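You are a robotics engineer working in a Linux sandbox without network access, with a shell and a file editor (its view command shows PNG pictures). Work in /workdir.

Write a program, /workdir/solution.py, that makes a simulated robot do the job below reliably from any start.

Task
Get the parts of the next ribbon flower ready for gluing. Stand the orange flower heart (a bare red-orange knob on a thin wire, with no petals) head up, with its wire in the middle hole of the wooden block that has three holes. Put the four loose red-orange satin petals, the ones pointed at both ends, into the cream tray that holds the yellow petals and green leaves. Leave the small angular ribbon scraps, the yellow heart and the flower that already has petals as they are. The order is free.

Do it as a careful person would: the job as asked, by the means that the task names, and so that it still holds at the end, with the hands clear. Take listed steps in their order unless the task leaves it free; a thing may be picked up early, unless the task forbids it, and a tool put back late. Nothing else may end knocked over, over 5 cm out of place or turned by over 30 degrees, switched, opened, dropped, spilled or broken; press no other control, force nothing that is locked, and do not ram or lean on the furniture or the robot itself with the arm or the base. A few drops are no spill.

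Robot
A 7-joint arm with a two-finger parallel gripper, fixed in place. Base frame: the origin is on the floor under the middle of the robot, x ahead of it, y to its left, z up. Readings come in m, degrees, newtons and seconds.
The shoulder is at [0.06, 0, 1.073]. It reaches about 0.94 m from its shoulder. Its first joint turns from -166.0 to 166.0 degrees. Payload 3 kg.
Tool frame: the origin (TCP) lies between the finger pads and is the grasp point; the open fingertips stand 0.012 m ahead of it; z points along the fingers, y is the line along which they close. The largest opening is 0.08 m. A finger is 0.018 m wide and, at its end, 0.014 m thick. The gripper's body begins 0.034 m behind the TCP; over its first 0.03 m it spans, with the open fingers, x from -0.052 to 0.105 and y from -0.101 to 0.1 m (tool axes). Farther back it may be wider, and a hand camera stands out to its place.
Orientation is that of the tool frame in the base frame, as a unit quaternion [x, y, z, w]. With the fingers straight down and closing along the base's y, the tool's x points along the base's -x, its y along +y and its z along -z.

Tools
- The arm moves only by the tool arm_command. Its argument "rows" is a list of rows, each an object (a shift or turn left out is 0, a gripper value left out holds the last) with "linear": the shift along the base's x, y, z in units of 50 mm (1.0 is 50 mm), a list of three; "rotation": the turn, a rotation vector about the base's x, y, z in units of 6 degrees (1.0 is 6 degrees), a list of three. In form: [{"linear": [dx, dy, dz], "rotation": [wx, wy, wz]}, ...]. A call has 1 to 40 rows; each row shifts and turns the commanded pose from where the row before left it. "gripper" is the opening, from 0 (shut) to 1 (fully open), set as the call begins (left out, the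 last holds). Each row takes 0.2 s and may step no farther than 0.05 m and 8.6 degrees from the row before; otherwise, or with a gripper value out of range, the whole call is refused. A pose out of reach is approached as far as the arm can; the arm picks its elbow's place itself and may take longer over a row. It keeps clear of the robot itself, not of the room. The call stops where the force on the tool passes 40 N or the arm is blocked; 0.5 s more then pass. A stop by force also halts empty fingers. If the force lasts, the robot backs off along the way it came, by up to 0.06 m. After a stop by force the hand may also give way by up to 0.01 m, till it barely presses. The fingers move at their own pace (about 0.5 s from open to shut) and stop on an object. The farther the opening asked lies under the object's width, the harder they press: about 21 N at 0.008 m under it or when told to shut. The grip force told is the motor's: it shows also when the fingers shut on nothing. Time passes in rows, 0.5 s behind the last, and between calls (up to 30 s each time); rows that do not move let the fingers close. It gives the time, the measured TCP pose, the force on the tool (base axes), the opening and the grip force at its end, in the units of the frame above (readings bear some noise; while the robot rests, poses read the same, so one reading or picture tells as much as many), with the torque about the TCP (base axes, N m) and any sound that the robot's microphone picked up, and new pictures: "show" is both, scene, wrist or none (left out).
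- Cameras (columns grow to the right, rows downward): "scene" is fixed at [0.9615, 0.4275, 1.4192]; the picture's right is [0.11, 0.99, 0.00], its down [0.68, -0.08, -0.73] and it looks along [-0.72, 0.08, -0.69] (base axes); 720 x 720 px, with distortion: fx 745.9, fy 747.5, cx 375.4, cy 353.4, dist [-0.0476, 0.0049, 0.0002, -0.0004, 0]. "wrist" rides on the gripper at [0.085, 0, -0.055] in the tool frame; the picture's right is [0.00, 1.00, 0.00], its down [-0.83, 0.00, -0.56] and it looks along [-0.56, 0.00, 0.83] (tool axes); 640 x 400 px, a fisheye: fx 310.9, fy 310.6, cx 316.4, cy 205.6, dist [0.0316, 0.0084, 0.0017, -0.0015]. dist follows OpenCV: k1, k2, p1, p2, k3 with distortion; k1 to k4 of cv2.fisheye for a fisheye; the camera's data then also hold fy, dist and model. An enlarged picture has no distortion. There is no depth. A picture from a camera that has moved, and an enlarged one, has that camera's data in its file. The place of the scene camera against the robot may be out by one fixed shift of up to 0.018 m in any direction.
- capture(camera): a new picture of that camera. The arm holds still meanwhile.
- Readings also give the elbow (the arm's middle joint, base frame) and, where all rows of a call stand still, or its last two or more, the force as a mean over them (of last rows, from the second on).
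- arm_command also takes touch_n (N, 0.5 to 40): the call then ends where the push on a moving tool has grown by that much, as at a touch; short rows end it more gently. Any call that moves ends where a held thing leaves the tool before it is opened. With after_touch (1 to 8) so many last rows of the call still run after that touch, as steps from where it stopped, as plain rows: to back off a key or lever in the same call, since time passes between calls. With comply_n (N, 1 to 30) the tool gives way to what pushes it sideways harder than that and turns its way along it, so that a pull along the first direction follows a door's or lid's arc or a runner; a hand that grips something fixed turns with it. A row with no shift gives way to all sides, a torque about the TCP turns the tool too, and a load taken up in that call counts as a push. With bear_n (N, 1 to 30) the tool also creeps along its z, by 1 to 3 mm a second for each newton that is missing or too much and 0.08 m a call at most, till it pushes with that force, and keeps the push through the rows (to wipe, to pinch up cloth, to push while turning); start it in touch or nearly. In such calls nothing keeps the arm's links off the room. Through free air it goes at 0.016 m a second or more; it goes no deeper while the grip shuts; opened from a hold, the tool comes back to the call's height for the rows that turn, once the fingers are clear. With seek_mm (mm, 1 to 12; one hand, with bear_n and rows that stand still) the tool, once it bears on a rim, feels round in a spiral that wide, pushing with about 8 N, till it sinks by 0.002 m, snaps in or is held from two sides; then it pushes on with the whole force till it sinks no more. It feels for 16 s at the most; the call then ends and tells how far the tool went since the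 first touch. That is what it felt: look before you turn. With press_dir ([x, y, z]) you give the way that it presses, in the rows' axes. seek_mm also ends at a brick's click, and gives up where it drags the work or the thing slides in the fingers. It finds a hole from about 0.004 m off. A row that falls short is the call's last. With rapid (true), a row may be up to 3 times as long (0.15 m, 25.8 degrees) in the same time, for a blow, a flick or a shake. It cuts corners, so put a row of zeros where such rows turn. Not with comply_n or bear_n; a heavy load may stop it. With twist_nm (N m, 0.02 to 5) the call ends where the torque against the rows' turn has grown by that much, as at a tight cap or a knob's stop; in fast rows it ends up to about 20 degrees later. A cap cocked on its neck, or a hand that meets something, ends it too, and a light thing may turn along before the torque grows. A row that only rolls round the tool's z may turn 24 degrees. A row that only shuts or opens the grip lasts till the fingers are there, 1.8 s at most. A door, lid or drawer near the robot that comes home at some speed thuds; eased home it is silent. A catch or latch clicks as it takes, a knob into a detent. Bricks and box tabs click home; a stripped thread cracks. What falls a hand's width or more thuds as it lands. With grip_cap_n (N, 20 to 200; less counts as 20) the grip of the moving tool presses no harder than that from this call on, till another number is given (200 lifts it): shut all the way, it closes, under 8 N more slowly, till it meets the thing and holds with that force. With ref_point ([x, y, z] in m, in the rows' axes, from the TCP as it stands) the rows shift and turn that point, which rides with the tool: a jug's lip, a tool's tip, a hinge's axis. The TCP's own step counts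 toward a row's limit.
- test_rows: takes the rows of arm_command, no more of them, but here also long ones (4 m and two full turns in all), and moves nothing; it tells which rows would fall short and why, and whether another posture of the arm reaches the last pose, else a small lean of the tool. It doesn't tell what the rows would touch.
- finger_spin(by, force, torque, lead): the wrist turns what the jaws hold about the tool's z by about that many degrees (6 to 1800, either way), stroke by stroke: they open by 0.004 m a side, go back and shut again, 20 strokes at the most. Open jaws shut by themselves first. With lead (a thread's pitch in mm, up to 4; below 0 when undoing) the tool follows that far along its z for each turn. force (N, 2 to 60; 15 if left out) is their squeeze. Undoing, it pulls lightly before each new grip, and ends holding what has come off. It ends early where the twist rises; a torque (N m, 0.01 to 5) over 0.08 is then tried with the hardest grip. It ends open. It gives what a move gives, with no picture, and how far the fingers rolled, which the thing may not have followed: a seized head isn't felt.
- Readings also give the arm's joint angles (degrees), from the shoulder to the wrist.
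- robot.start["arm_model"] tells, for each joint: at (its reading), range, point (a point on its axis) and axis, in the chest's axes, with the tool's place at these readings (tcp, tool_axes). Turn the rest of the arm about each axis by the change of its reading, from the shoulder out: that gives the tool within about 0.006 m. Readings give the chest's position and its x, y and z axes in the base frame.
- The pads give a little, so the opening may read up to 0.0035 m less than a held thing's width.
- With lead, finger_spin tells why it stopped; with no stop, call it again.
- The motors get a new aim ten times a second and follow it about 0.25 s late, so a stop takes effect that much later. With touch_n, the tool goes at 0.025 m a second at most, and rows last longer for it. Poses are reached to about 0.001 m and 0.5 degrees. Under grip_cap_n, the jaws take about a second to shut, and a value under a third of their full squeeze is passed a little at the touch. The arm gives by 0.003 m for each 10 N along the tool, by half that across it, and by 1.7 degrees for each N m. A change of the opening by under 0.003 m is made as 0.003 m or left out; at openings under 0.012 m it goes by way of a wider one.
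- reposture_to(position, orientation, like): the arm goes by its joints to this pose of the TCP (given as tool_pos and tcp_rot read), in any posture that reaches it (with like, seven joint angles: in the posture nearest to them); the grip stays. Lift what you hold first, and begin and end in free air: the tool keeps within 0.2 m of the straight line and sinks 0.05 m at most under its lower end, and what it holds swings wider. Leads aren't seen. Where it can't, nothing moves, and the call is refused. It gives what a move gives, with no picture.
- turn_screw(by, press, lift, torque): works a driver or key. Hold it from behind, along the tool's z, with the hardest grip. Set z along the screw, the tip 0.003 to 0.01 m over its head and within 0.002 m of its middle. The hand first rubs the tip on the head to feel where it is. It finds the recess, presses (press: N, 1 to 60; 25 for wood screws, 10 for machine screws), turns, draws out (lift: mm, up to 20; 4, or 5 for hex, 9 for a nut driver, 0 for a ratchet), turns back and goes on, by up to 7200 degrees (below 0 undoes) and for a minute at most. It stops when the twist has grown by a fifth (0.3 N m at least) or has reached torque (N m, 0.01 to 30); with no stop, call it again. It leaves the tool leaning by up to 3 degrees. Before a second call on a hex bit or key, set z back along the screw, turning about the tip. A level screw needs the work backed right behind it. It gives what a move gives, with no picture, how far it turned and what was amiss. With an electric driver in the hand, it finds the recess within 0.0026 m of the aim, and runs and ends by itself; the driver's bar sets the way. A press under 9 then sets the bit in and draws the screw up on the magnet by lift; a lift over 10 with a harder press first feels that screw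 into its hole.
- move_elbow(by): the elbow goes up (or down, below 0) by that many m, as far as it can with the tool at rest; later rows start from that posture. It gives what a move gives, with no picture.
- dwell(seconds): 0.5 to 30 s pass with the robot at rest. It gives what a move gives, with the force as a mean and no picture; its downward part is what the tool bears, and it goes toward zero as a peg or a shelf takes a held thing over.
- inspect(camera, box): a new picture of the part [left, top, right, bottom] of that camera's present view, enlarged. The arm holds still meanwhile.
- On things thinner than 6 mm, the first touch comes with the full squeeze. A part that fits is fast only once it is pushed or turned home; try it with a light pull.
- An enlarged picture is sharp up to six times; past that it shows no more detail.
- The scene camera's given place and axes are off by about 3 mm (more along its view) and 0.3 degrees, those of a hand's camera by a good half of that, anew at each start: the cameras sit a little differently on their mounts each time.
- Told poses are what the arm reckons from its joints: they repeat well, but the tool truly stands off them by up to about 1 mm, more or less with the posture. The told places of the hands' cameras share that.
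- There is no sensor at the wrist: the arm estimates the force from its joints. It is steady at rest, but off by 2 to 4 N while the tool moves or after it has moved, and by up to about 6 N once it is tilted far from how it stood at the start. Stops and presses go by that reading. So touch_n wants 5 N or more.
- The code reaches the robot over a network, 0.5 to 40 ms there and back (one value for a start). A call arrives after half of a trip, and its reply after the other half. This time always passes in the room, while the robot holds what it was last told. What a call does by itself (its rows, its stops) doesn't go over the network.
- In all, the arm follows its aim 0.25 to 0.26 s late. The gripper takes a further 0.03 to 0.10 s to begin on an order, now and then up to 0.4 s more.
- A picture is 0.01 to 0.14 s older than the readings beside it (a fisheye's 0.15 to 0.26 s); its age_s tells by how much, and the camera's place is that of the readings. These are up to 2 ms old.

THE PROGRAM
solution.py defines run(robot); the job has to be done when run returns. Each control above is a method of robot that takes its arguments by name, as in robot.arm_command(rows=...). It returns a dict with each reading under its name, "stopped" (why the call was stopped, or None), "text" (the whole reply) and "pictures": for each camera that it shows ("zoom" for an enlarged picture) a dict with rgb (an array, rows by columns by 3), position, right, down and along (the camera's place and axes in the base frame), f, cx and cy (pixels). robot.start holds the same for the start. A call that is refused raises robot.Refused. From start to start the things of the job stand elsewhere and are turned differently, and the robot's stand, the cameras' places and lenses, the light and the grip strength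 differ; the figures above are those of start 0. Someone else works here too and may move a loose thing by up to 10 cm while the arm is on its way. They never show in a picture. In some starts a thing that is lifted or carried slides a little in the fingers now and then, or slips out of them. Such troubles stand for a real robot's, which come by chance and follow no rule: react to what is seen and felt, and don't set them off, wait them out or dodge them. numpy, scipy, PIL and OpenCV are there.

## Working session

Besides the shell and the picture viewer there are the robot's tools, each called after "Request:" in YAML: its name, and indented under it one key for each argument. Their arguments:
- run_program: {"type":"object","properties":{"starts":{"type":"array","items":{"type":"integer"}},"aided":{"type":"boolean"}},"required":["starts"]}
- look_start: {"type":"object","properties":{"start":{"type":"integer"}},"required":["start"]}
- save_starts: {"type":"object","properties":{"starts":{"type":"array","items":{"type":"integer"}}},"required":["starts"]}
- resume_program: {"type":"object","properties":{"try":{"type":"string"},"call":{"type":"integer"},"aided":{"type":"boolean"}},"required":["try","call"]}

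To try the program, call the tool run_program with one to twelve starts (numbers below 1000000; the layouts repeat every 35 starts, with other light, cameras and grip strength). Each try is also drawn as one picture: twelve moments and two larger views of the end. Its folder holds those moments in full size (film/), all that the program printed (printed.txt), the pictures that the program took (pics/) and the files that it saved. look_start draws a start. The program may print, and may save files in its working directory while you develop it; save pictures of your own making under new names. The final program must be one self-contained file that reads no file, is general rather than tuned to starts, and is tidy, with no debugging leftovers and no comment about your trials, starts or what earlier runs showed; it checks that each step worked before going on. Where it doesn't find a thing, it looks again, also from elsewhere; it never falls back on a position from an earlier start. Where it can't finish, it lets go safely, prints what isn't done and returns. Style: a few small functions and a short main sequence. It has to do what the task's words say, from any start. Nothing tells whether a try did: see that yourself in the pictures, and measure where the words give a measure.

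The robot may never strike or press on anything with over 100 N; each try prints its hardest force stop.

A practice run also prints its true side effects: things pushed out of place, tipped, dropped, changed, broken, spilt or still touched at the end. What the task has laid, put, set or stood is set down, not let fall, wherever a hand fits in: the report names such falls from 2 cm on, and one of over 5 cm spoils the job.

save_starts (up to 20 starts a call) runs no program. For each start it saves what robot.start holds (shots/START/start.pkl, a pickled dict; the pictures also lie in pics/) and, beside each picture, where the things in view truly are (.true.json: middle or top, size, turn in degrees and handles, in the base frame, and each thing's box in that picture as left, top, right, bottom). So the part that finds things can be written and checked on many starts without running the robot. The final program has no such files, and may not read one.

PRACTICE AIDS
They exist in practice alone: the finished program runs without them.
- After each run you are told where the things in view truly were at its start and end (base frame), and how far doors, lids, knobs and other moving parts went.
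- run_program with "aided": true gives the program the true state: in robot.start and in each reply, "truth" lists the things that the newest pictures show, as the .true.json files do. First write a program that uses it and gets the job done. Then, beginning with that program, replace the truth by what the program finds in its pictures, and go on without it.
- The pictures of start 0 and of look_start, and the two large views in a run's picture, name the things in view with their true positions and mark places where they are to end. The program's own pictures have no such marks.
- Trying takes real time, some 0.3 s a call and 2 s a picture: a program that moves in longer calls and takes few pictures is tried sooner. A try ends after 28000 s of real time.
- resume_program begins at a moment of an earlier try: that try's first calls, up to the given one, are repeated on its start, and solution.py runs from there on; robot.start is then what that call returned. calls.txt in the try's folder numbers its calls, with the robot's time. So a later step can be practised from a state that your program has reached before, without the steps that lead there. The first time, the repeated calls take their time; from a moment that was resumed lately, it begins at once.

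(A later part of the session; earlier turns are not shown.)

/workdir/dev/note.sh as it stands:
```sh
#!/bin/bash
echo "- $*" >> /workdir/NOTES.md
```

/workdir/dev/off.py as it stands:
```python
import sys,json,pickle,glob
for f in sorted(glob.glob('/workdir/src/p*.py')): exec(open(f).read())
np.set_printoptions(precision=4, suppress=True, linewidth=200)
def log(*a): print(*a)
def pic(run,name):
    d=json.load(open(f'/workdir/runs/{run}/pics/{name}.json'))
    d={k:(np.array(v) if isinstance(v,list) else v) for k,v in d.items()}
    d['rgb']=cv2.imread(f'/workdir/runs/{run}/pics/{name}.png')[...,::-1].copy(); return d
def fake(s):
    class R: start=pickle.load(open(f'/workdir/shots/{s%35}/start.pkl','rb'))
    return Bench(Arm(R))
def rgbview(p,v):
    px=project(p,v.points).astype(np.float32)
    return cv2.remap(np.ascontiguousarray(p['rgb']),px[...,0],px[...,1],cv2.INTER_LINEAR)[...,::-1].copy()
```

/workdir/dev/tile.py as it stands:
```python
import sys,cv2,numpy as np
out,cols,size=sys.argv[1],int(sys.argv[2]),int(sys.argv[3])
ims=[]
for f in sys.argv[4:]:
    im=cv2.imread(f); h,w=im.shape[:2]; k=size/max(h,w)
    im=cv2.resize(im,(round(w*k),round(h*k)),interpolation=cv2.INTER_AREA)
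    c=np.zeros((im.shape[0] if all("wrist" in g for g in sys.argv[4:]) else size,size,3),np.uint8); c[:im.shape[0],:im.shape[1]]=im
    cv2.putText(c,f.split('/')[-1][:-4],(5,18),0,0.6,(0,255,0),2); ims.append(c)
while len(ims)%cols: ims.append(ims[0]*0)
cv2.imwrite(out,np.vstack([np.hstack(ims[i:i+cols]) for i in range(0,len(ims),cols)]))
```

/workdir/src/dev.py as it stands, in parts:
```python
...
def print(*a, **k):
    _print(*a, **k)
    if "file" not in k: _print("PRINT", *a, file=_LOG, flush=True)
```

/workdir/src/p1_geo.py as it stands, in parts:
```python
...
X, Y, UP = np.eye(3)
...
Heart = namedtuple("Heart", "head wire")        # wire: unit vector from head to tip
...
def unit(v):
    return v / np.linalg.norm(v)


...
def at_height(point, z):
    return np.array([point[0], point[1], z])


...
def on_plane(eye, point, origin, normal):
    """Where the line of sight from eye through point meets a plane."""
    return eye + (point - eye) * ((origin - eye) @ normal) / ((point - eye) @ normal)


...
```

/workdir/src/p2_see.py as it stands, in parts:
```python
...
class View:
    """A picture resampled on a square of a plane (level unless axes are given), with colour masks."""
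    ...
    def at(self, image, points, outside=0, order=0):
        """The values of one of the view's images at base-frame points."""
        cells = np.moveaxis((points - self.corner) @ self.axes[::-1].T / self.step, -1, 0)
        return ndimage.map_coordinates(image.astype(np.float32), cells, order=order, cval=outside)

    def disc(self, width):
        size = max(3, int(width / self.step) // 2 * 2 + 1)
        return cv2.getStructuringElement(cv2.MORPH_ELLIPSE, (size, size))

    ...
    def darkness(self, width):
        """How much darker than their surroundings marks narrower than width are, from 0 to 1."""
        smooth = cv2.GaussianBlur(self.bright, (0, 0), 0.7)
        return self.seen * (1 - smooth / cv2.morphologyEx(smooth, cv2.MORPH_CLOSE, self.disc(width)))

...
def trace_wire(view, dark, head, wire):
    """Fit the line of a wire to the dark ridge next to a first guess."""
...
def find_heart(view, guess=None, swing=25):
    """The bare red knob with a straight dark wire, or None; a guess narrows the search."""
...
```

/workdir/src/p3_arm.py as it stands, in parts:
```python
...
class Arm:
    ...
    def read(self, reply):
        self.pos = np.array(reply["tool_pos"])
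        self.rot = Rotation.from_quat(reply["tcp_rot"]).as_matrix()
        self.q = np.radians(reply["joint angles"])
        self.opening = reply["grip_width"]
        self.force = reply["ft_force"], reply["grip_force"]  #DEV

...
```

Request:
run_program:
  starts: [154,156,160,162,167,173]

```text
start 154: the program ran to its end; ended at 273 s after 157 calls; force stops 0; side effects: none; picture: runs/037_start154/film.png
truly, at the start (base frame, m): flower heart middle [0.52, 0.313, 0.775], turned -22.0 degrees; centre flower stand hole top [0.255, 0.438, 0.772], turned 45.0 degrees; ribbon petal middle [0.549, 0.583, 0.761], its own corners [[0.561, 0.587, 0.76], [0.543, 0.592, 0.761], [0.538, 0.581, 0.761], [0.557, 0.575, 0.761]], 100% lying open; petal tray top [0.575, 0.456, 0.764], turned -42.0 degrees; ribbon petal middle [0.524, 0.651, 0.762], its own corners [[0.513, 0.647, 0.762], [0.52, 0.642, 0.762], [0.543, 0.642, 0.76], [0.514, 0.664, 0.76]], 100% lying open; ribbon petal middle [0.505, 0.591, 0.762], its own corners [[0.496, 0.599, 0.761], [0.503, 0.582, 0.762], [0.513, 0.588, 0.761], [0.507, 0.601, 0.761]], 100% lying open; ribbon petal middle [0.551, 0.617, 0.761], its own corners [[0.56, 0.623, 0.762], [0.546, 0.628, 0.761], [0.539, 0.613, 0.76], [0.552, 0.608, 0.76]], 100% lying open; flower stand middle [0.255, 0.438, 0.785], turned 45.0 degrees; ribbon leaf middle [0.516, 0.443, 0.766], its own corners [[0.509, 0.429, 0.764], [0.532, 0.447, 0.765], [0.522, 0.458, 0.767], [0.5, 0.439, 0.765]], 100% lying open
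truly, at the end (base frame, m): flower heart middle [0.257, 0.441, 0.864], turned 35.0 degrees; ribbon petal middle [0.598, 0.485, 0.767], its own corners [[0.603, 0.475, 0.771], [0.59, 0.487, 0.771], [0.593, 0.494, 0.766], [0.609, 0.481, 0.767]], 80% lying open; petal tray top [0.575, 0.456, 0.764], turned -42.0 degrees; ribbon petal middle [0.576, 0.439, 0.768], its own corners [[0.568, 0.434, 0.765], [0.576, 0.432, 0.765], [0.598, 0.437, 0.767], [0.562, 0.447, 0.768]], 100% lying open; ribbon petal middle [0.543, 0.468, 0.768], its own corners [[0.531, 0.467, 0.765], [0.55, 0.463, 0.765], [0.55, 0.471, 0.765], [0.535, 0.474, 0.765]], 87% lying open; ribbon petal middle [0.62, 0.456, 0.768], its own corners [[0.611, 0.453, 0.765], [0.624, 0.446, 0.766], [0.631, 0.456, 0.768], [0.619, 0.463, 0.764]], 86% lying open; ribbon petal middle [0.565, 0.477, 0.766], its own corners [[0.579, 0.477, 0.765], [0.558, 0.488, 0.765], [0.551, 0.477, 0.765], [0.569, 0.467, 0.765]], 100% lying open; petal tray middle [0.575, 0.456, 0.768], turned -42.0 degrees; ribbon leaf middle [0.542, 0.42, 0.766], its own corners [[0.537, 0.404, 0.765], [0.558, 0.425, 0.765], [0.546, 0.436, 0.765], [0.526, 0.414, 0.765]], 100% lying open; ribbon petal middle [0.605, 0.447, 0.766], its own corners [[0.593, 0.445, 0.766], [0.611, 0.434, 0.766], [0.618, 0.445, 0.764], [0.598, 0.459, 0.764]], 100% lying open; ribbon leaf middle [0.516, 0.443, 0.766], its own corners [[0.509, 0.428, 0.764], [0.532, 0.447, 0.765], [0.522, 0.458, 0.767], [0.5, 0.439, 0.765]], 100% lying open; ribbon leaf middle [0.568, 0.396, 0.766], its own corners [[0.565, 0.38, 0.765], [0.583, 0.404, 0.765], [0.571, 0.412, 0.765], [0.554, 0.388, 0.765]], 100% lying open; ribbon petal middle [0.626, 0.474, 0.766], its own corners [[0.637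, 0.469, 0.766], [0.628, 0.488, 0.765], [0.616, 0.483, 0.765], [0.625, 0.46, 0.764]], 100% lying open; ribbon petal middle [0.588, 0.518, 0.766], its own corners [[0.578, 0.513, 0.765], [0.598, 0.508, 0.765], [0.601, 0.52, 0.765], [0.578, 0.527, 0.764]], 100% lying open; ribbon end middle [0.653, 0.579, 0.772], its own corners [[0.625, 0.599, 0.76], [0.618, 0.543, 0.76], [0.614, 0.545, 0.785], [0.625, 0.599, 0.785]], 16% lying open; ribbon roll middle [0.649, 0.585, 0.772], turned -45.0 degrees
truly, parts that move: lamp head turns from 0 (shut) to 55 (open) degrees: 0 at the start, 0 to 0 on the way, 0 at the end

start 156: the program ran to its end; ended at 415 s after 205 calls; force stops 0; side effects: none; picture: runs/037_start156/film.png
truly, at the start (base frame, m): flower heart middle [0.319, 0.59, 0.775], turned -113.0 degrees; centre flower stand hole top [0.255, 0.509, 0.772], turned 45.0 degrees; ribbon petal middle [0.549, 0.654, 0.761], its own corners [[0.561, 0.658, 0.76], [0.543, 0.662, 0.761], [0.538, 0.652, 0.761], [0.557, 0.646, 0.761]], 100% lying open; petal tray top [0.46, 0.531, 0.764], turned -134.0 degrees; ribbon petal middle [0.524, 0.721, 0.762], its own corners [[0.513, 0.717, 0.762], [0.52, 0.713, 0.762], [0.543, 0.712, 0.76], [0.514, 0.734, 0.76]], 100% lying open; ribbon petal middle [0.505, 0.662, 0.762], its own corners [[0.496, 0.67, 0.761], [0.503, 0.652, 0.762], [0.513, 0.658, 0.761], [0.507, 0.672, 0.761]], 100% lying open; ribbon petal middle [0.551, 0.688, 0.761], its own corners [[0.56, 0.694, 0.762], [0.546, 0.699, 0.761], [0.539, 0.684, 0.76], [0.552, 0.679, 0.76]], 100% lying open; flower stand middle [0.255, 0.509, 0.785], turned 45.0 degrees; ribbon leaf middle [0.401, 0.54, 0.766], its own corners [[0.385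, 0.543, 0.765], [0.408, 0.525, 0.765], [0.417, 0.537, 0.765], [0.393, 0.554, 0.765]], 100% lying open; ribbon petal middle [0.45, 0.502, 0.766], its own corners [[0.449, 0.513, 0.766], [0.438, 0.496, 0.766], [0.448, 0.488, 0.764], [0.462, 0.508, 0.764]], 100% lying open; ribbon leaf middle [0.425, 0.565, 0.766], its own corners [[0.409, 0.57, 0.765], [0.43, 0.549, 0.765], [0.441, 0.56, 0.765], [0.42, 0.581, 0.765]], 100% lying open; ribbon petal middle [0.477, 0.479, 0.766], its own corners [[0.472, 0.469, 0.766], [0.491, 0.477, 0.765], [0.486, 0.489, 0.765], [0.463, 0.481, 0.764]], 100% lying open; petal tray middle [0.46, 0.531, 0.768], turned -134.0 degrees
truly, at the end (base frame, m): flower heart middle [0.256, 0.514, 0.864], turned 123.0 degrees; centre flower stand hole top [0.255, 0.509, 0.772], turned 45.0 degrees; ribbon petal middle [0.493, 0.512, 0.767], its own corners [[0.505, 0.516, 0.766], [0.487, 0.519, 0.765], [0.483, 0.51, 0.766], [0.503, 0.506, 0.766]], 94% lying open; petal tray top [0.46, 0.531, 0.764], turned -134.0 degrees; ribbon petal middle [0.496, 0.536, 0.769], its own corners [[0.492, 0.544, 0.764], [0.489, 0.537, 0.766], [0.49, 0.515, 0.772], [0.506, 0.548, 0.766]], 93% lying open; ribbon petal middle [0.438, 0.53, 0.767], its own corners [[0.426, 0.533, 0.765], [0.442, 0.522, 0.765], [0.446, 0.531, 0.765], [0.434, 0.539, 0.765]], 100% lying open; ribbon petal middle [0.458, 0.556, 0.768], its own corners [[0.459, 0.565, 0.767], [0.448, 0.555, 0.765], [0.453, 0.545, 0.767], [0.465, 0.553, 0.765]], 88% lying open; ribbon petal middle [0.45, 0.501, 0.766], its own corners [[0.448, 0.512, 0.766], [0.437, 0.494, 0.766], [0.448, 0.487, 0.764], [0.462, 0.507, 0.764]], 100% lying open; petal tray middle [0.46, 0.531, 0.768], turned -134.0 degrees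; ribbon petal middle [0.48, 0.539, 0.766], its own corners [[0.48, 0.526, 0.765], [0.491, 0.547, 0.765], [0.48, 0.553, 0.765], [0.47, 0.535, 0.765]], 100% lying open; ribbon petal middle [0.477, 0.479, 0.766], its own corners [[0.472, 0.468, 0.766], [0.491, 0.477, 0.765], [0.486, 0.489, 0.765], [0.463, 0.48, 0.764]], 100% lying open; ribbon leaf middle [0.421, 0.561, 0.766], its own corners [[0.405, 0.567, 0.765], [0.426, 0.545, 0.765], [0.437, 0.557, 0.765], [0.416, 0.577, 0.765]], 100% lying open; ribbon leaf middle [0.398, 0.535, 0.766], its own corners [[0.383, 0.54, 0.765], [0.404, 0.52, 0.765], [0.414, 0.53, 0.765], [0.392, 0.55, 0.765]], 100% lying open; ribbon leaf middle [0.446, 0.589, 0.766], its own corners [[0.432, 0.595, 0.764], [0.45, 0.572, 0.765], [0.461, 0.582, 0.767], [0.442, 0.604, 0.765]], 100% lying open; ribbon petal middle [0.52, 0.517, 0.766], its own corners [[0.515, 0.527, 0.765], [0.51, 0.507, 0.765], [0.522, 0.504, 0.765], [0.529, 0.527, 0.764]], 100% lying open; flower stand middle [0.255, 0.509, 0.785], turned 45.0 degrees

start 160: the program ran to its end; ended at 249 s after 146 calls; force stops 0; side effects: none; picture: runs/037_start160/film.png
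truly, at the start (base frame, m): flower heart middle [0.479, 0.433, 0.775], turned -103.0 degrees; ribbon petal middle [0.549, 0.584, 0.761], its own corners [[0.56, 0.588, 0.76], [0.543, 0.592, 0.761], [0.538, 0.581, 0.761], [0.557, 0.575, 0.761]], 100% lying open; petal tray top [0.628, 0.4, 0.764], turned -124.0 degrees; ribbon petal middle [0.524, 0.651, 0.762], its own corners [[0.513, 0.647, 0.762], [0.52, 0.642, 0.762], [0.543, 0.642, 0.76], [0.513, 0.664, 0.76]], 100% lying open; ribbon petal middle [0.505, 0.591, 0.762], its own corners [[0.496, 0.599, 0.761], [0.503, 0.582, 0.762], [0.513, 0.588, 0.761], [0.507, 0.601, 0.761]], 100% lying open; ribbon petal middle [0.551, 0.618, 0.761], its own corners [[0.56, 0.623, 0.762], [0.545, 0.628, 0.761], [0.539, 0.614, 0.76], [0.552, 0.608, 0.76]], 100% lying open; flower stand middle [0.254, 0.439, 0.785], turned 45.0 degrees; flower heart middle [0.225, 0.717, 0.766], turned 45.0 degrees
truly, at the end (base frame, m): flower heart middle [0.261, 0.44, 0.864], turned 54.0 degrees; ribbon petal middle [0.665, 0.38, 0.767], its own corners [[0.669, 0.391, 0.765], [0.656, 0.379, 0.766], [0.661, 0.37, 0.766], [0.676, 0.384, 0.766]], 94% lying open; petal tray top [0.629, 0.4, 0.764], turned -124.0 degrees; ribbon petal middle [0.677, 0.415, 0.768], its own corners [[0.682, 0.406, 0.765], [0.684, 0.414, 0.765], [0.679, 0.436, 0.767], [0.669, 0.4, 0.768]], 100% lying open; ribbon petal middle [0.637, 0.433, 0.767], its own corners [[0.632, 0.444, 0.765], [0.634, 0.425, 0.765], [0.643, 0.427, 0.765], [0.641, 0.442, 0.765]], 97% lying open; ribbon petal middle [0.614, 0.397, 0.768], its own corners [[0.623, 0.4, 0.766], [0.61, 0.407, 0.765], [0.602, 0.396, 0.767], [0.614, 0.389, 0.764]], 98% lying open; flower stand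 middle [0.254, 0.439, 0.785], turned 45.0 degrees; flower heart middle [0.225, 0.717, 0.766], turned 45.0 degrees
truly, parts that move: lamp head turns from 0 (shut) to 55 (open) degrees: 0 at the start, 0 to 0 on the way, 0 at the end

start 162: the program ran to its end; ended at 280 s after 168 calls; force stops 1, the hardest at 40 N; side effects: none; picture: runs/037_start162/film.png
truly, at the start (base frame, m): flower heart middle [0.733, 0.415, 0.775], turned 75.0 degrees; centre flower stand hole top [0.255, 0.438, 0.772], turned 45.0 degrees; ribbon petal middle [0.549, 0.583, 0.761], its own corners [[0.561, 0.587, 0.76], [0.543, 0.592, 0.761], [0.538, 0.581, 0.761], [0.557, 0.575, 0.761]], 100% lying open; petal tray top [0.584, 0.453, 0.764], turned 55.0 degrees; ribbon petal middle [0.524, 0.651, 0.762], its own corners [[0.513, 0.647, 0.762], [0.52, 0.642, 0.762], [0.543, 0.642, 0.76], [0.514, 0.664, 0.76]], 100% lying open; ribbon petal middle [0.505, 0.591, 0.762], its own corners [[0.496, 0.599, 0.761], [0.503, 0.582, 0.762], [0.513, 0.588, 0.761], [0.507, 0.601, 0.761]], 100% lying open; ribbon petal middle [0.551, 0.617, 0.761], its own corners [[0.56, 0.623, 0.762], [0.546, 0.628, 0.761], [0.539, 0.613, 0.76], [0.552, 0.608, 0.76]], 100% lying open; flower stand middle [0.255, 0.438, 0.785], turned 45.0 degrees; ribbon petal middle [0.521, 0.458, 0.766], its own corners [[0.527, 0.449, 0.765], [0.53, 0.469, 0.765], [0.517, 0.471, 0.765], [0.513, 0.447, 0.764]], 100% lying open; ribbon petal middle [0.564, 0.441, 0.766], its own corners [[0.563, 0.454, 0.765], [0.555, 0.432, 0.765], [0.566, 0.427, 0.765], [0.574, 0.446, 0.765]], 100% lying open; ribbon leaf middle [0.604, 0.395, 0.766], its own corners [[0.619, 0.39, 0.764], [0.598,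 0.411, 0.765], [0.588, 0.4, 0.767], [0.61, 0.38, 0.765]], 100% lying open; petal tray middle [0.584, 0.453, 0.768], turned 55.0 degrees; ribbon petal middle [0.56, 0.501, 0.766], its own corners [[0.564, 0.512, 0.766], [0.546, 0.501, 0.765], [0.553, 0.49, 0.765], [0.574, 0.502, 0.764]], 100% lying open; ribbon leaf middle [0.624, 0.424, 0.766], its own corners [[0.64, 0.421, 0.765], [0.616, 0.439, 0.765], [0.607, 0.426, 0.765], [0.631, 0.409, 0.765]], 100% lying open; ribbon petal middle [0.59, 0.483, 0.766], its own corners [[0.593, 0.472, 0.766], [0.601, 0.491, 0.766], [0.59, 0.497, 0.764], [0.579, 0.475, 0.764]], 100% lying open; ribbon leaf middle [0.644, 0.453, 0.766], its own corners [[0.66, 0.451, 0.765], [0.635, 0.466, 0.765], [0.628, 0.453, 0.765], [0.654, 0.439, 0.765]], 100% lying open
truly, at the end (base frame, m): flower heart middle [0.257, 0.438, 0.864], turned 44.0 degrees; ribbon petal middle [0.546, 0.473, 0.767], its own corners [[0.548, 0.484, 0.766], [0.538, 0.47, 0.765], [0.543, 0.462, 0.766], [0.556, 0.479, 0.766]], 88% lying open; petal tray top [0.584, 0.453, 0.764], turned 55.0 degrees; ribbon petal middle [0.62, 0.407, 0.768], its own corners [[0.629, 0.404, 0.764], [0.625, 0.412, 0.766], [0.608, 0.424, 0.767], [0.624, 0.39, 0.769]], 98% lying open; ribbon petal middle [0.58, 0.426, 0.767], its own corners [[0.575, 0.437, 0.765], [0.575, 0.418, 0.765], [0.584, 0.419, 0.765], [0.584, 0.434, 0.765]], 98% lying open; ribbon petal middle [0.602, 0.454, 0.768], its own corners [[0.611, 0.455, 0.766], [0.599, 0.464, 0.765], [0.59, 0.455, 0.767], [0.601, 0.446, 0.765]], 95% lying open; ribbon petal middle [0.565, 0.441, 0.766], its own corners [[0.563, 0.454, 0.765], [0.555, 0.432, 0.765], [0.567, 0.427, 0.765], [0.574, 0.446, 0.765]], 100% lying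 open; petal tray middle [0.584, 0.453, 0.768], turned 55.0 degrees; ribbon petal middle [0.59, 0.483, 0.766], its own corners [[0.593, 0.472, 0.766], [0.601, 0.491, 0.766], [0.59, 0.497, 0.764], [0.579, 0.475, 0.764]], 100% lying open; ribbon leaf middle [0.624, 0.424, 0.766], its own corners [[0.64, 0.422, 0.765], [0.617, 0.44, 0.765], [0.608, 0.427, 0.765], [0.632, 0.41, 0.765]], 100% lying open; ribbon leaf middle [0.601, 0.394, 0.766], its own corners [[0.617, 0.389, 0.764], [0.595, 0.41, 0.765], [0.586, 0.399, 0.767], [0.607, 0.379, 0.765]], 100% lying open; ribbon petal middle [0.521, 0.458, 0.766], its own corners [[0.527, 0.449, 0.765], [0.53, 0.469, 0.765], [0.517, 0.471, 0.765], [0.513, 0.447, 0.764]], 100% lying open; ribbon petal middle [0.56, 0.501, 0.766], its own corners [[0.564, 0.512, 0.766], [0.546, 0.502, 0.765], [0.552, 0.49, 0.765], [0.574, 0.502, 0.764]], 100% lying open; ribbon leaf middle [0.645, 0.453, 0.766], its own corners [[0.661, 0.452, 0.765], [0.635, 0.467, 0.765], [0.628, 0.455, 0.765], [0.654, 0.44, 0.765]], 100% lying open; ribbon roll middle [0.721, 0.5, 0.772], turned -45.0 degrees; ribbon end middle [0.653, 0.579, 0.772], its own corners [[0.625, 0.599, 0.76], [0.618, 0.543, 0.76], [0.614, 0.545, 0.785], [0.625, 0.599, 0.785]], 16% lying open
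truly, parts that move: lamp head turns from 0 (shut) to 55 (open) degrees: 0 at the start, 0 to 0 on the way, 0 at the end

start 167: the program ran to its end; ended at 534 s after 290 calls; force stops 0; side effects: none; picture: runs/037_start167/film.png
truly, at the start (base frame, m): flower heart middle [0.565, 0.488, 0.775], turned 55.0 degrees; centre flower stand hole top [0.254, 0.509, 0.772], turned 45.0 degrees; ribbon petal middle [0.549, 0.654, 0.761], its own corners [[0.56, 0.658, 0.76], [0.543, 0.663, 0.761], [0.538, 0.652, 0.761], [0.557, 0.646, 0.761]], 100% lying open; petal tray top [0.438, 0.573, 0.764], turned 35.0 degrees; ribbon petal middle [0.524, 0.722, 0.762], its own corners [[0.513, 0.718, 0.762], [0.52, 0.713, 0.762], [0.543, 0.712, 0.76], [0.513, 0.735, 0.76]], 100% lying open; ribbon petal middle [0.505, 0.662, 0.762], its own corners [[0.496, 0.67, 0.761], [0.503, 0.653, 0.762], [0.513, 0.659, 0.761], [0.507, 0.672, 0.761]], 100% lying open; ribbon petal middle [0.551, 0.688, 0.761], its own corners [[0.559, 0.694, 0.762], [0.545, 0.699, 0.761], [0.539, 0.684, 0.76], [0.552, 0.679, 0.76]], 100% lying open
truly, at the end (base frame, m): flower heart middle [0.252, 0.512, 0.864], turned 141.0 degrees; centre flower stand hole top [0.254, 0.509, 0.772], turned 45.0 degrees; ribbon petal middle [0.45, 0.565, 0.767], its own corners [[0.462, 0.563, 0.766], [0.448, 0.574, 0.765], [0.44, 0.569, 0.766], [0.455, 0.555, 0.766]], 99% lying open; petal tray top [0.438, 0.573, 0.764], turned 35.0 degrees; ribbon petal middle [0.411, 0.538, 0.767], its own corners [[0.42, 0.541, 0.771], [0.417, 0.534, 0.77], [0.4, 0.519, 0.766], [0.412, 0.554, 0.768]], 98% lying open; ribbon petal middle [0.468, 0.652, 0.763], its own corners [[0.464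, 0.663, 0.765], [0.474, 0.647, 0.766], [0.468, 0.645, 0.765], [0.46, 0.657, 0.765]], 76% lying open; ribbon petal middle [0.413, 0.606, 0.768], its own corners [[0.417, 0.614, 0.766], [0.403, 0.609, 0.765], [0.406, 0.597, 0.767], [0.419, 0.602, 0.765]], 93% lying open; ribbon petal middle [0.415, 0.568, 0.766], its own corners [[0.418, 0.581, 0.765], [0.403, 0.563, 0.765], [0.412, 0.555, 0.765], [0.426, 0.57, 0.765]], 100% lying open; petal tray middle [0.438, 0.573, 0.768], turned 35.0 degrees; ribbon leaf middle [0.466, 0.532, 0.766], its own corners [[0.48, 0.524, 0.765], [0.464, 0.549, 0.765], [0.451, 0.54, 0.765], [0.468, 0.516, 0.765]], 100% lying open; ribbon petal middle [0.454, 0.599, 0.766], its own corners [[0.453, 0.588, 0.766], [0.467, 0.603, 0.766], [0.458, 0.612, 0.764], [0.44, 0.596, 0.764]], 100% lying open; ribbon leaf middle [0.437, 0.512, 0.766], its own corners [[0.45, 0.502, 0.764], [0.437, 0.529, 0.765], [0.424, 0.522, 0.767], [0.438, 0.496, 0.765]], 100% lying open; ribbon leaf middle [0.495, 0.552, 0.766], its own corners [[0.509, 0.546, 0.765], [0.49, 0.568, 0.765], [0.48, 0.559, 0.765], [0.499, 0.537, 0.765]], 100% lying open; ribbon petal middle [0.381, 0.599, 0.766], its own corners [[0.383, 0.588, 0.765], [0.393, 0.607, 0.765], [0.381, 0.613, 0.765], [0.37, 0.592, 0.764]], 100% lying open; ribbon petal middle [0.432, 0.627, 0.766], its own corners [[0.439, 0.636, 0.766], [0.419, 0.632, 0.765], [0.421, 0.619, 0.765], [0.445, 0.622, 0.764]], 100% lying open; flower stand middle [0.254, 0.509, 0.785], turned 45.0 degrees
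truly, parts that move: glue gun switch turns from -12 (shut) to 12 (open) degrees: 12 at the start, 12 to 12 on the way, 12 at the end; lamp head turns from 0 (shut) to 55 (open) degrees: 0 at the start, 0 to 0 on the way, 0 at the end
Looking again: the petal was not caught
Looking again: no loose petal is to be seen
Looking again: no loose petal is to be seen
Looking again: no loose petal is to be seen
Looking again: no loose petal is to be seen
Not done: only 3 of the 4 petals were seen in the tray.

start 173: the program ran to its end; ended at 1113 s after 490 calls; force stops 0; side effects: none; picture: runs/037_start173/film.png
truly, at the start (base frame, m): flower heart middle [0.701, 0.296, 0.779], turned 39.0 degrees; centre flower stand hole top [0.184, 0.438, 0.772], turned 45.0 degrees; ribbon petal middle [0.478, 0.584, 0.761], its own corners [[0.49, 0.588, 0.76], [0.472, 0.592, 0.761], [0.467, 0.581, 0.761], [0.487, 0.575, 0.761]], 100% lying open; petal tray top [0.576, 0.384, 0.764], turned 33.0 degrees; ribbon petal middle [0.453, 0.651, 0.762], its own corners [[0.442, 0.647, 0.762], [0.449, 0.642, 0.762], [0.472, 0.642, 0.76], [0.443, 0.664, 0.76]], 100% lying open; ribbon petal middle [0.434, 0.591, 0.762], its own corners [[0.425, 0.599, 0.761], [0.432, 0.582, 0.762], [0.442, 0.588, 0.761], [0.436, 0.601, 0.761]], 100% lying open; ribbon petal middle [0.48, 0.618, 0.761], its own corners [[0.489, 0.623, 0.762], [0.475, 0.628, 0.761], [0.468, 0.614, 0.76], [0.481, 0.608, 0.76]], 100% lying open; flower stand middle [0.184, 0.438, 0.785], turned 45.0 degrees; flower heart middle [0.154, 0.717, 0.766], turned 45.0 degrees; lamp head middle [0.371, 0.777, 1.133], turned to 0.0 degrees (shut 0.0, open 55.0)
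truly, at the end (base frame, m): flower heart middle [0.701, 0.296, 0.779], turned 39.0 degrees; centre flower stand hole top [0.184, 0.438, 0.772], turned 45.0 degrees; ribbon petal middle [0.566, 0.359, 0.767], its own corners [[0.573, 0.367, 0.771], [0.564, 0.351, 0.771], [0.558, 0.351, 0.766], [0.567, 0.37, 0.766]], 75% lying open; petal tray top [0.576, 0.384, 0.764], turned 33.0 degrees; ribbon petal middle [0.613, 0.395, 0.769], its own corners [[0.609, 0.387, 0.765], [0.616, 0.39, 0.765], [0.632, 0.405, 0.769], [0.597, 0.392, 0.769]], 87% lying open; ribbon petal middle [0.591, 0.378, 0.767], its own corners [[0.583, 0.386, 0.765], [0.59, 0.369, 0.765], [0.599, 0.374, 0.765], [0.593, 0.388, 0.765]], 92% lying open; ribbon petal middle [0.552, 0.418, 0.768], its own corners [[0.555, 0.427, 0.766], [0.542, 0.419, 0.765], [0.546, 0.408, 0.767], [0.558, 0.415, 0.764]], 89% lying open; flower stand middle [0.184, 0.438, 0.785], turned 45.0 degrees; flower heart middle [0.154, 0.717, 0.766], turned 45.0 degrees; lamp head middle [0.371, 0.777, 1.133], turned to 0.0 degrees (shut 0.0, open 55.0)
truly, parts that move: lamp head turns from 0 (shut) to 55 (open) degrees: 0 at the start, 0 to 0 on the way, 0 at the end; glue gun switch turns from -12 (shut) to 12 (open) degrees: 12 at the start, 12 to 12 on the way, 12 at the end
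Looking again: the heart is no longer where it was
Looking again: the heart is no longer where it was
Looking again: the heart is no longer where it was
Looking again: the heart is no longer where it was
Looking again: the heart is no longer where it was
Looking again: the heart is no longer where it was
Looking again: the heart is no longer where it was
Looking again: the heart is no longer where it was
Looking again: the heart is no longer where it was
Looking again: the heart is no longer where it was
Looking again: the heart is no longer where it was
Looking again: the heart is no longer where it was
Looking again: the heart is no longer where it was
Looking again: the heart is no longer where it was
Looking again: the heart is no longer where it was
Not done: the heart does not stand in the middle hole.
```

```bash
cd /workdir && dev/note.sh "run 037 FINAL v2 (154,156,160,162,167,173): 4/6; 162 one 40N stop; 167 FAIL petal not caught then not found beside tray; 173 FAIL heart 'no longer where it was' x15"; P=runs/037_start167/pics; ls $P | grep "wrist.png" | head -12 | tr '\n' ' '; python3 dev/tile.py /tmp/t.png 3 480 $(ls $P/*wrist.png | sed -n 5,10p); Q=runs/037_start173/pics;  ls $Q | grep "wrist.png" | sed -n 22,32p | tr '\n' ' '; python3 dev/tile.py /tmp/u.png 3 520 $(ls $Q/*wrist.png | sed -n 25,27p)
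```

```text
000_wrist.png 005_wrist.png 009_wrist.png 019_wrist.png 021_wrist.png 025_wrist.png 034_wrist.png 047_wrist.png 050_wrist.png 055_wrist.png 068_wrist.png 072_wrist.png 113_wrist.png 122_wrist.png 124_wrist.png 133_wrist.png 151_wrist.png 154_wrist.png 156_wrist.png 158_wrist.png 161_wrist.png 168_wrist.png 176_wrist.png 
```

View /tmp/t.png

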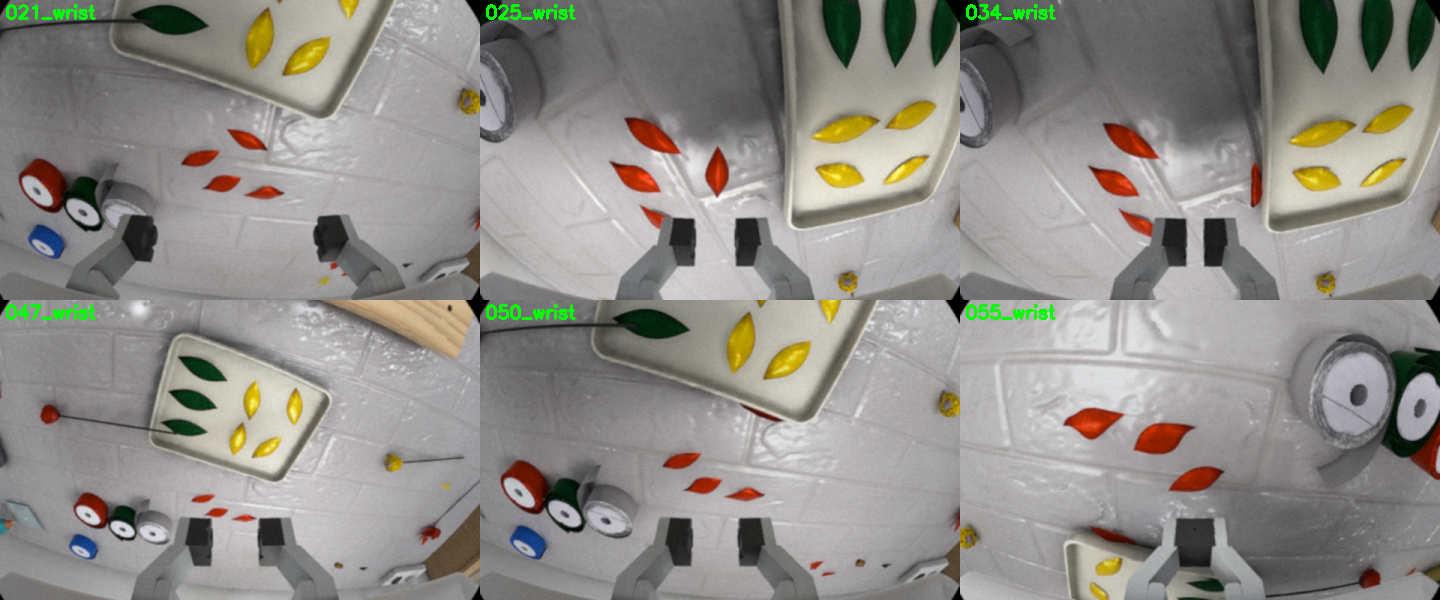

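View /tmp/u.png

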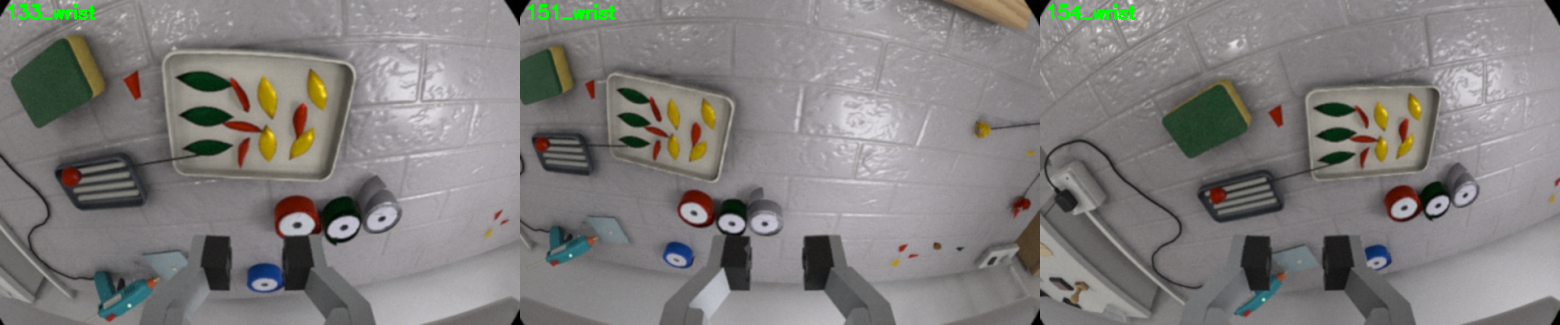

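```bash
cd /workdir && cat > /tmp/h.py <<'EOF'
exec(open('/workdir/dev/off.py').read())
import os
run='037_start173'
names=[os.path.basename(f)[:-4] for f in sorted(glob.glob(f'/workdir/runs/{run}/pics/*.png'))]
true=Heart(np.array([0.765,0.243,0.782]),unit(np.array([-0.77,0.64,0])))
for n in names:
    k=int(n[:3])
    if k>200 or 14<k<130: continue
    p=pic(run,n)
    if 'scene' in n:
        c=on_plane(p['position'],p['position']+p['along'],UP*0.77,UP)
        print(n,find_heart(View(p,c,0.7,0.00125)))
    elif 'wrist' in n and k>130:
        c=at_height(on_plane(p['position'],p['position']+p['along'],UP*0.77,UP),0.772)
        print(n,p['position'].round(3),find_heart(View(p,c,0.25,0.0008)))
    else: print(n)
EOF
python3 /tmp/h.py | cut -c1-170; Q=runs/037_start173/pics; python3 dev/tile.py /tmp/u.png 4 400 $Q/{156,158,161,168}_wrist.png $(ls $Q/*wrist.png | sed -n 32,35p)
```

```text
000_scene None
000_wrist
001_scene None
002_zoom
005_wrist
009_wrist
011_zoom
012_scene None
013_zoom
014_zoom
133_wrist [0.499 0.325 0.988] Heart(head=array([0.7748, 0.2324, 0.772 ]), wire=array([-0.7326,  0.6806,  0.    ]))
136_scene None
137_zoom
138_zoom
139_zoom
140_zoom
141_zoom
142_zoom
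143_scene None
144_zoom
145_zoom
146_zoom
147_zoom
148_zoom
149_zoom
151_wrist [0.38  0.377 1.052] None
154_wrist [0.497 0.229 1.052] Heart(head=array([0.7682, 0.2374, 0.772 ]), wire=array([-0.7275,  0.6861,  0.    ]))
156_wrist [0.819 0.248 0.963] Heart(head=array([0.7486, 0.2332, 0.772 ]), wire=array([-0.6511,  0.759 ,  0.    ]))
158_wrist [0.765 0.189 0.963] Heart(head=array([0.7587, 0.241 , 0.772 ]), wire=array([-0.7125,  0.7017,  0.    ]))
161_wrist [0.307 0.402 1.064] None
168_wrist [0.754 0.242 0.881] Heart(head=array([0.6182, 0.3901, 0.772 ]), wire=array([ 0.6499, -0.76  ,  0.    ]))
173_scene None
174_zoom
176_wrist [0.256 0.363 1.012] None
182_wrist [0.094 0.488 1.011] None
184_zoom
188_wrist [0.808 0.241 0.977] Heart(head=array([0.7482, 0.2325, 0.772 ]), wire=array([-0.6381,  0.77  ,  0.    ]))
190_wrist [0.75  0.186 0.977] Heart(head=array([0.7595, 0.2413, 0.772 ]), wire=array([-0.7135,  0.7007,  0.    ]))
192_wrist [0.304 0.4   1.064] None
199_wrist [0.753 0.239 0.884] Heart(head=array([0.7637, 0.2519, 0.772 ]), wire=array([-0.787,  0.617,  0.   ]))
```

View /tmp/u.png

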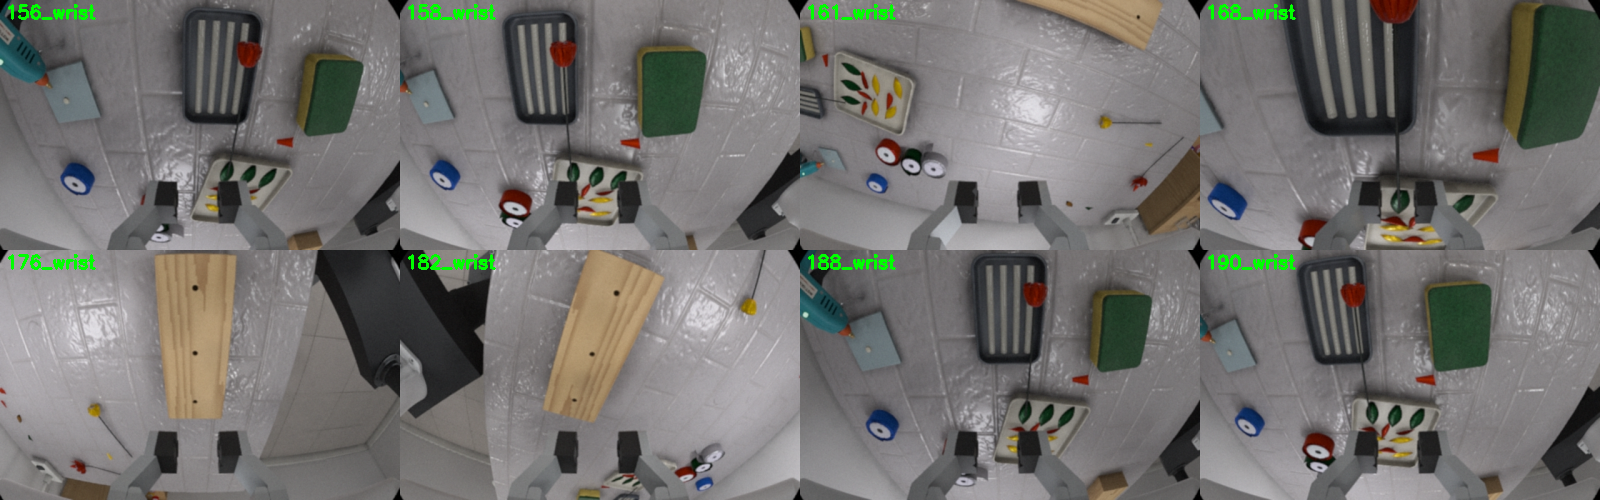

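```bash
cd /workdir && cat > /tmp/h2.py <<'EOF'
exec(open('/workdir/dev/off.py').read())
run='037_start173'
def stereo(a,b,guess):
    sights=[]
    for n in (a,b):
        p=pic(run,n); s=find_heart(View(p, guess.head + 0.07 * guess.wire, 0.2, 0.0006), guess); sights.append((p['position'],s))
    normals = [unit(np.cross(seen.head - eye, seen.wire)) for eye, seen in sights]
    wire = unit(np.cross(*normals)); wire *= np.sign(wire @ guess.wire)
    heads = [on_plane(eye, seen.head, other_eye, normal) for (eye, seen), (other_eye, _), normal in zip(sights, sights[::-1], normals[::-1])]
    return Heart(np.mean(heads, axis=0), wire)
g=Heart(np.array([0.7682, 0.2374, 0.772 ]), np.array([-0.7275,  0.6861,  0.    ]))
ims=[]
for a,b,c in (('156_wrist','158_wrist','168_wrist'),('188_wrist','190_wrist','199_wrist')):
    heart=g=stereo(a,b,g); print(heart)
    p=pic(run,c); point=heart.head+0.11*heart.wire; side=unit(np.cross(UP, heart.wire))
    view = View(p, point, 0.15, 0.0005, (heart.wire, side))
    head, wire = trace_wire(view, view.darkness(0.007), *heart)
    pts=head + np.linspace(0.02, 0.15, 60)[:, None] * wire
    shown = view.at(view.darkness(0.007), pts, np.nan, 1)
    print('offset',(on_plane(head, head + wire, point, heart.wire) - point) @ side, np.mean(shown>0.25)); print((shown*100).round().astype(int))
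    back=cv2.morphologyEx(view.bright,cv2.MORPH_CLOSE,view.disc(0.007)); print(view.at(back,pts).round().astype(int), np.median(view.bright[view.seen]))
    im=rgbview(p,view)
    for q in pts[::6]:
        u=((q-view.corner)@view.axes.T/view.step).round().astype(int); cv2.circle(im,tuple(map(int,u)),1,(0,255,255),-1)
    ims.append(im[240:360,40:460])
cv2.imwrite('/tmp/u.png',cv2.resize(np.vstack(ims),None,fx=2.5,fy=2.5,interpolation=cv2.INTER_CUBIC))
EOF
python3 /tmp/h2.py; grep -h "^hover" runs/0{2,3}*/log.txt | awk '{printf "%.2f ", $5}' | tr ' ' '\n' | sort -n | head -12 | tr '\n' ' '
```

```text
Heart(head=array([0.7589, 0.2348, 0.7969]), wire=array([-0.6836,  0.7121, -0.16  ]))
offset -0.00011620224660111228 0.3333333333333333
[ 3  3  4  4 10  6  5 10 11 13 13 11 15 14 17 14 12  4  1  1  4  3  2  1  0  2  6  7 36 52 53 54 56 56 58 58 58 55 52 51 50 46 38 34 30 22  7  2  0  1  0  0  1  3  4 13 16 26 33 49]
[ 42  42  41  41  42  43  44  44  45  46  46  48  48  49  49  47  45  44  43  40  39  40  38  37  42  45  48  52  70 100 109 111 111 112 116 116 114 107 101 101  96  91  80  75  71  66  58  58  56
  56  59  58  60  60  60  62  66  74  88 118] 118.0
Heart(head=array([0.7576, 0.2333, 0.8029]), wire=array([-0.6644,  0.7182, -0.207 ]))
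offset 5.886615517946812e-05 0.3333333333333333
[ 4  4  7  7  6  4  3  5  3  7  8  3  5  3  2  3  0  0  0  0  1  1  0  0  0  4  0 25 46 54 55 56 58 59 60 60 56 52 50 52 50 47 42 42 38 31 25  7  7  1  1  1  0  0  2  4  8 11 21 35]
[ 45  45  44  44  44  44  44  44  47  48  49  50  49  49  46  46  43  45  41  42  38  40  43  41  43  45  47  59  88 106 110 111 112 117 118 120 113 107 104 104 104  96  88  84  78  73  65  54  54
  54  54  56  56  56  57  57  58  60  64  78] 121.0
0.00 0.00 0.45 0.58 0.60 0.60 0.60 0.62 0.62 0.63 0.63 0.63 
```

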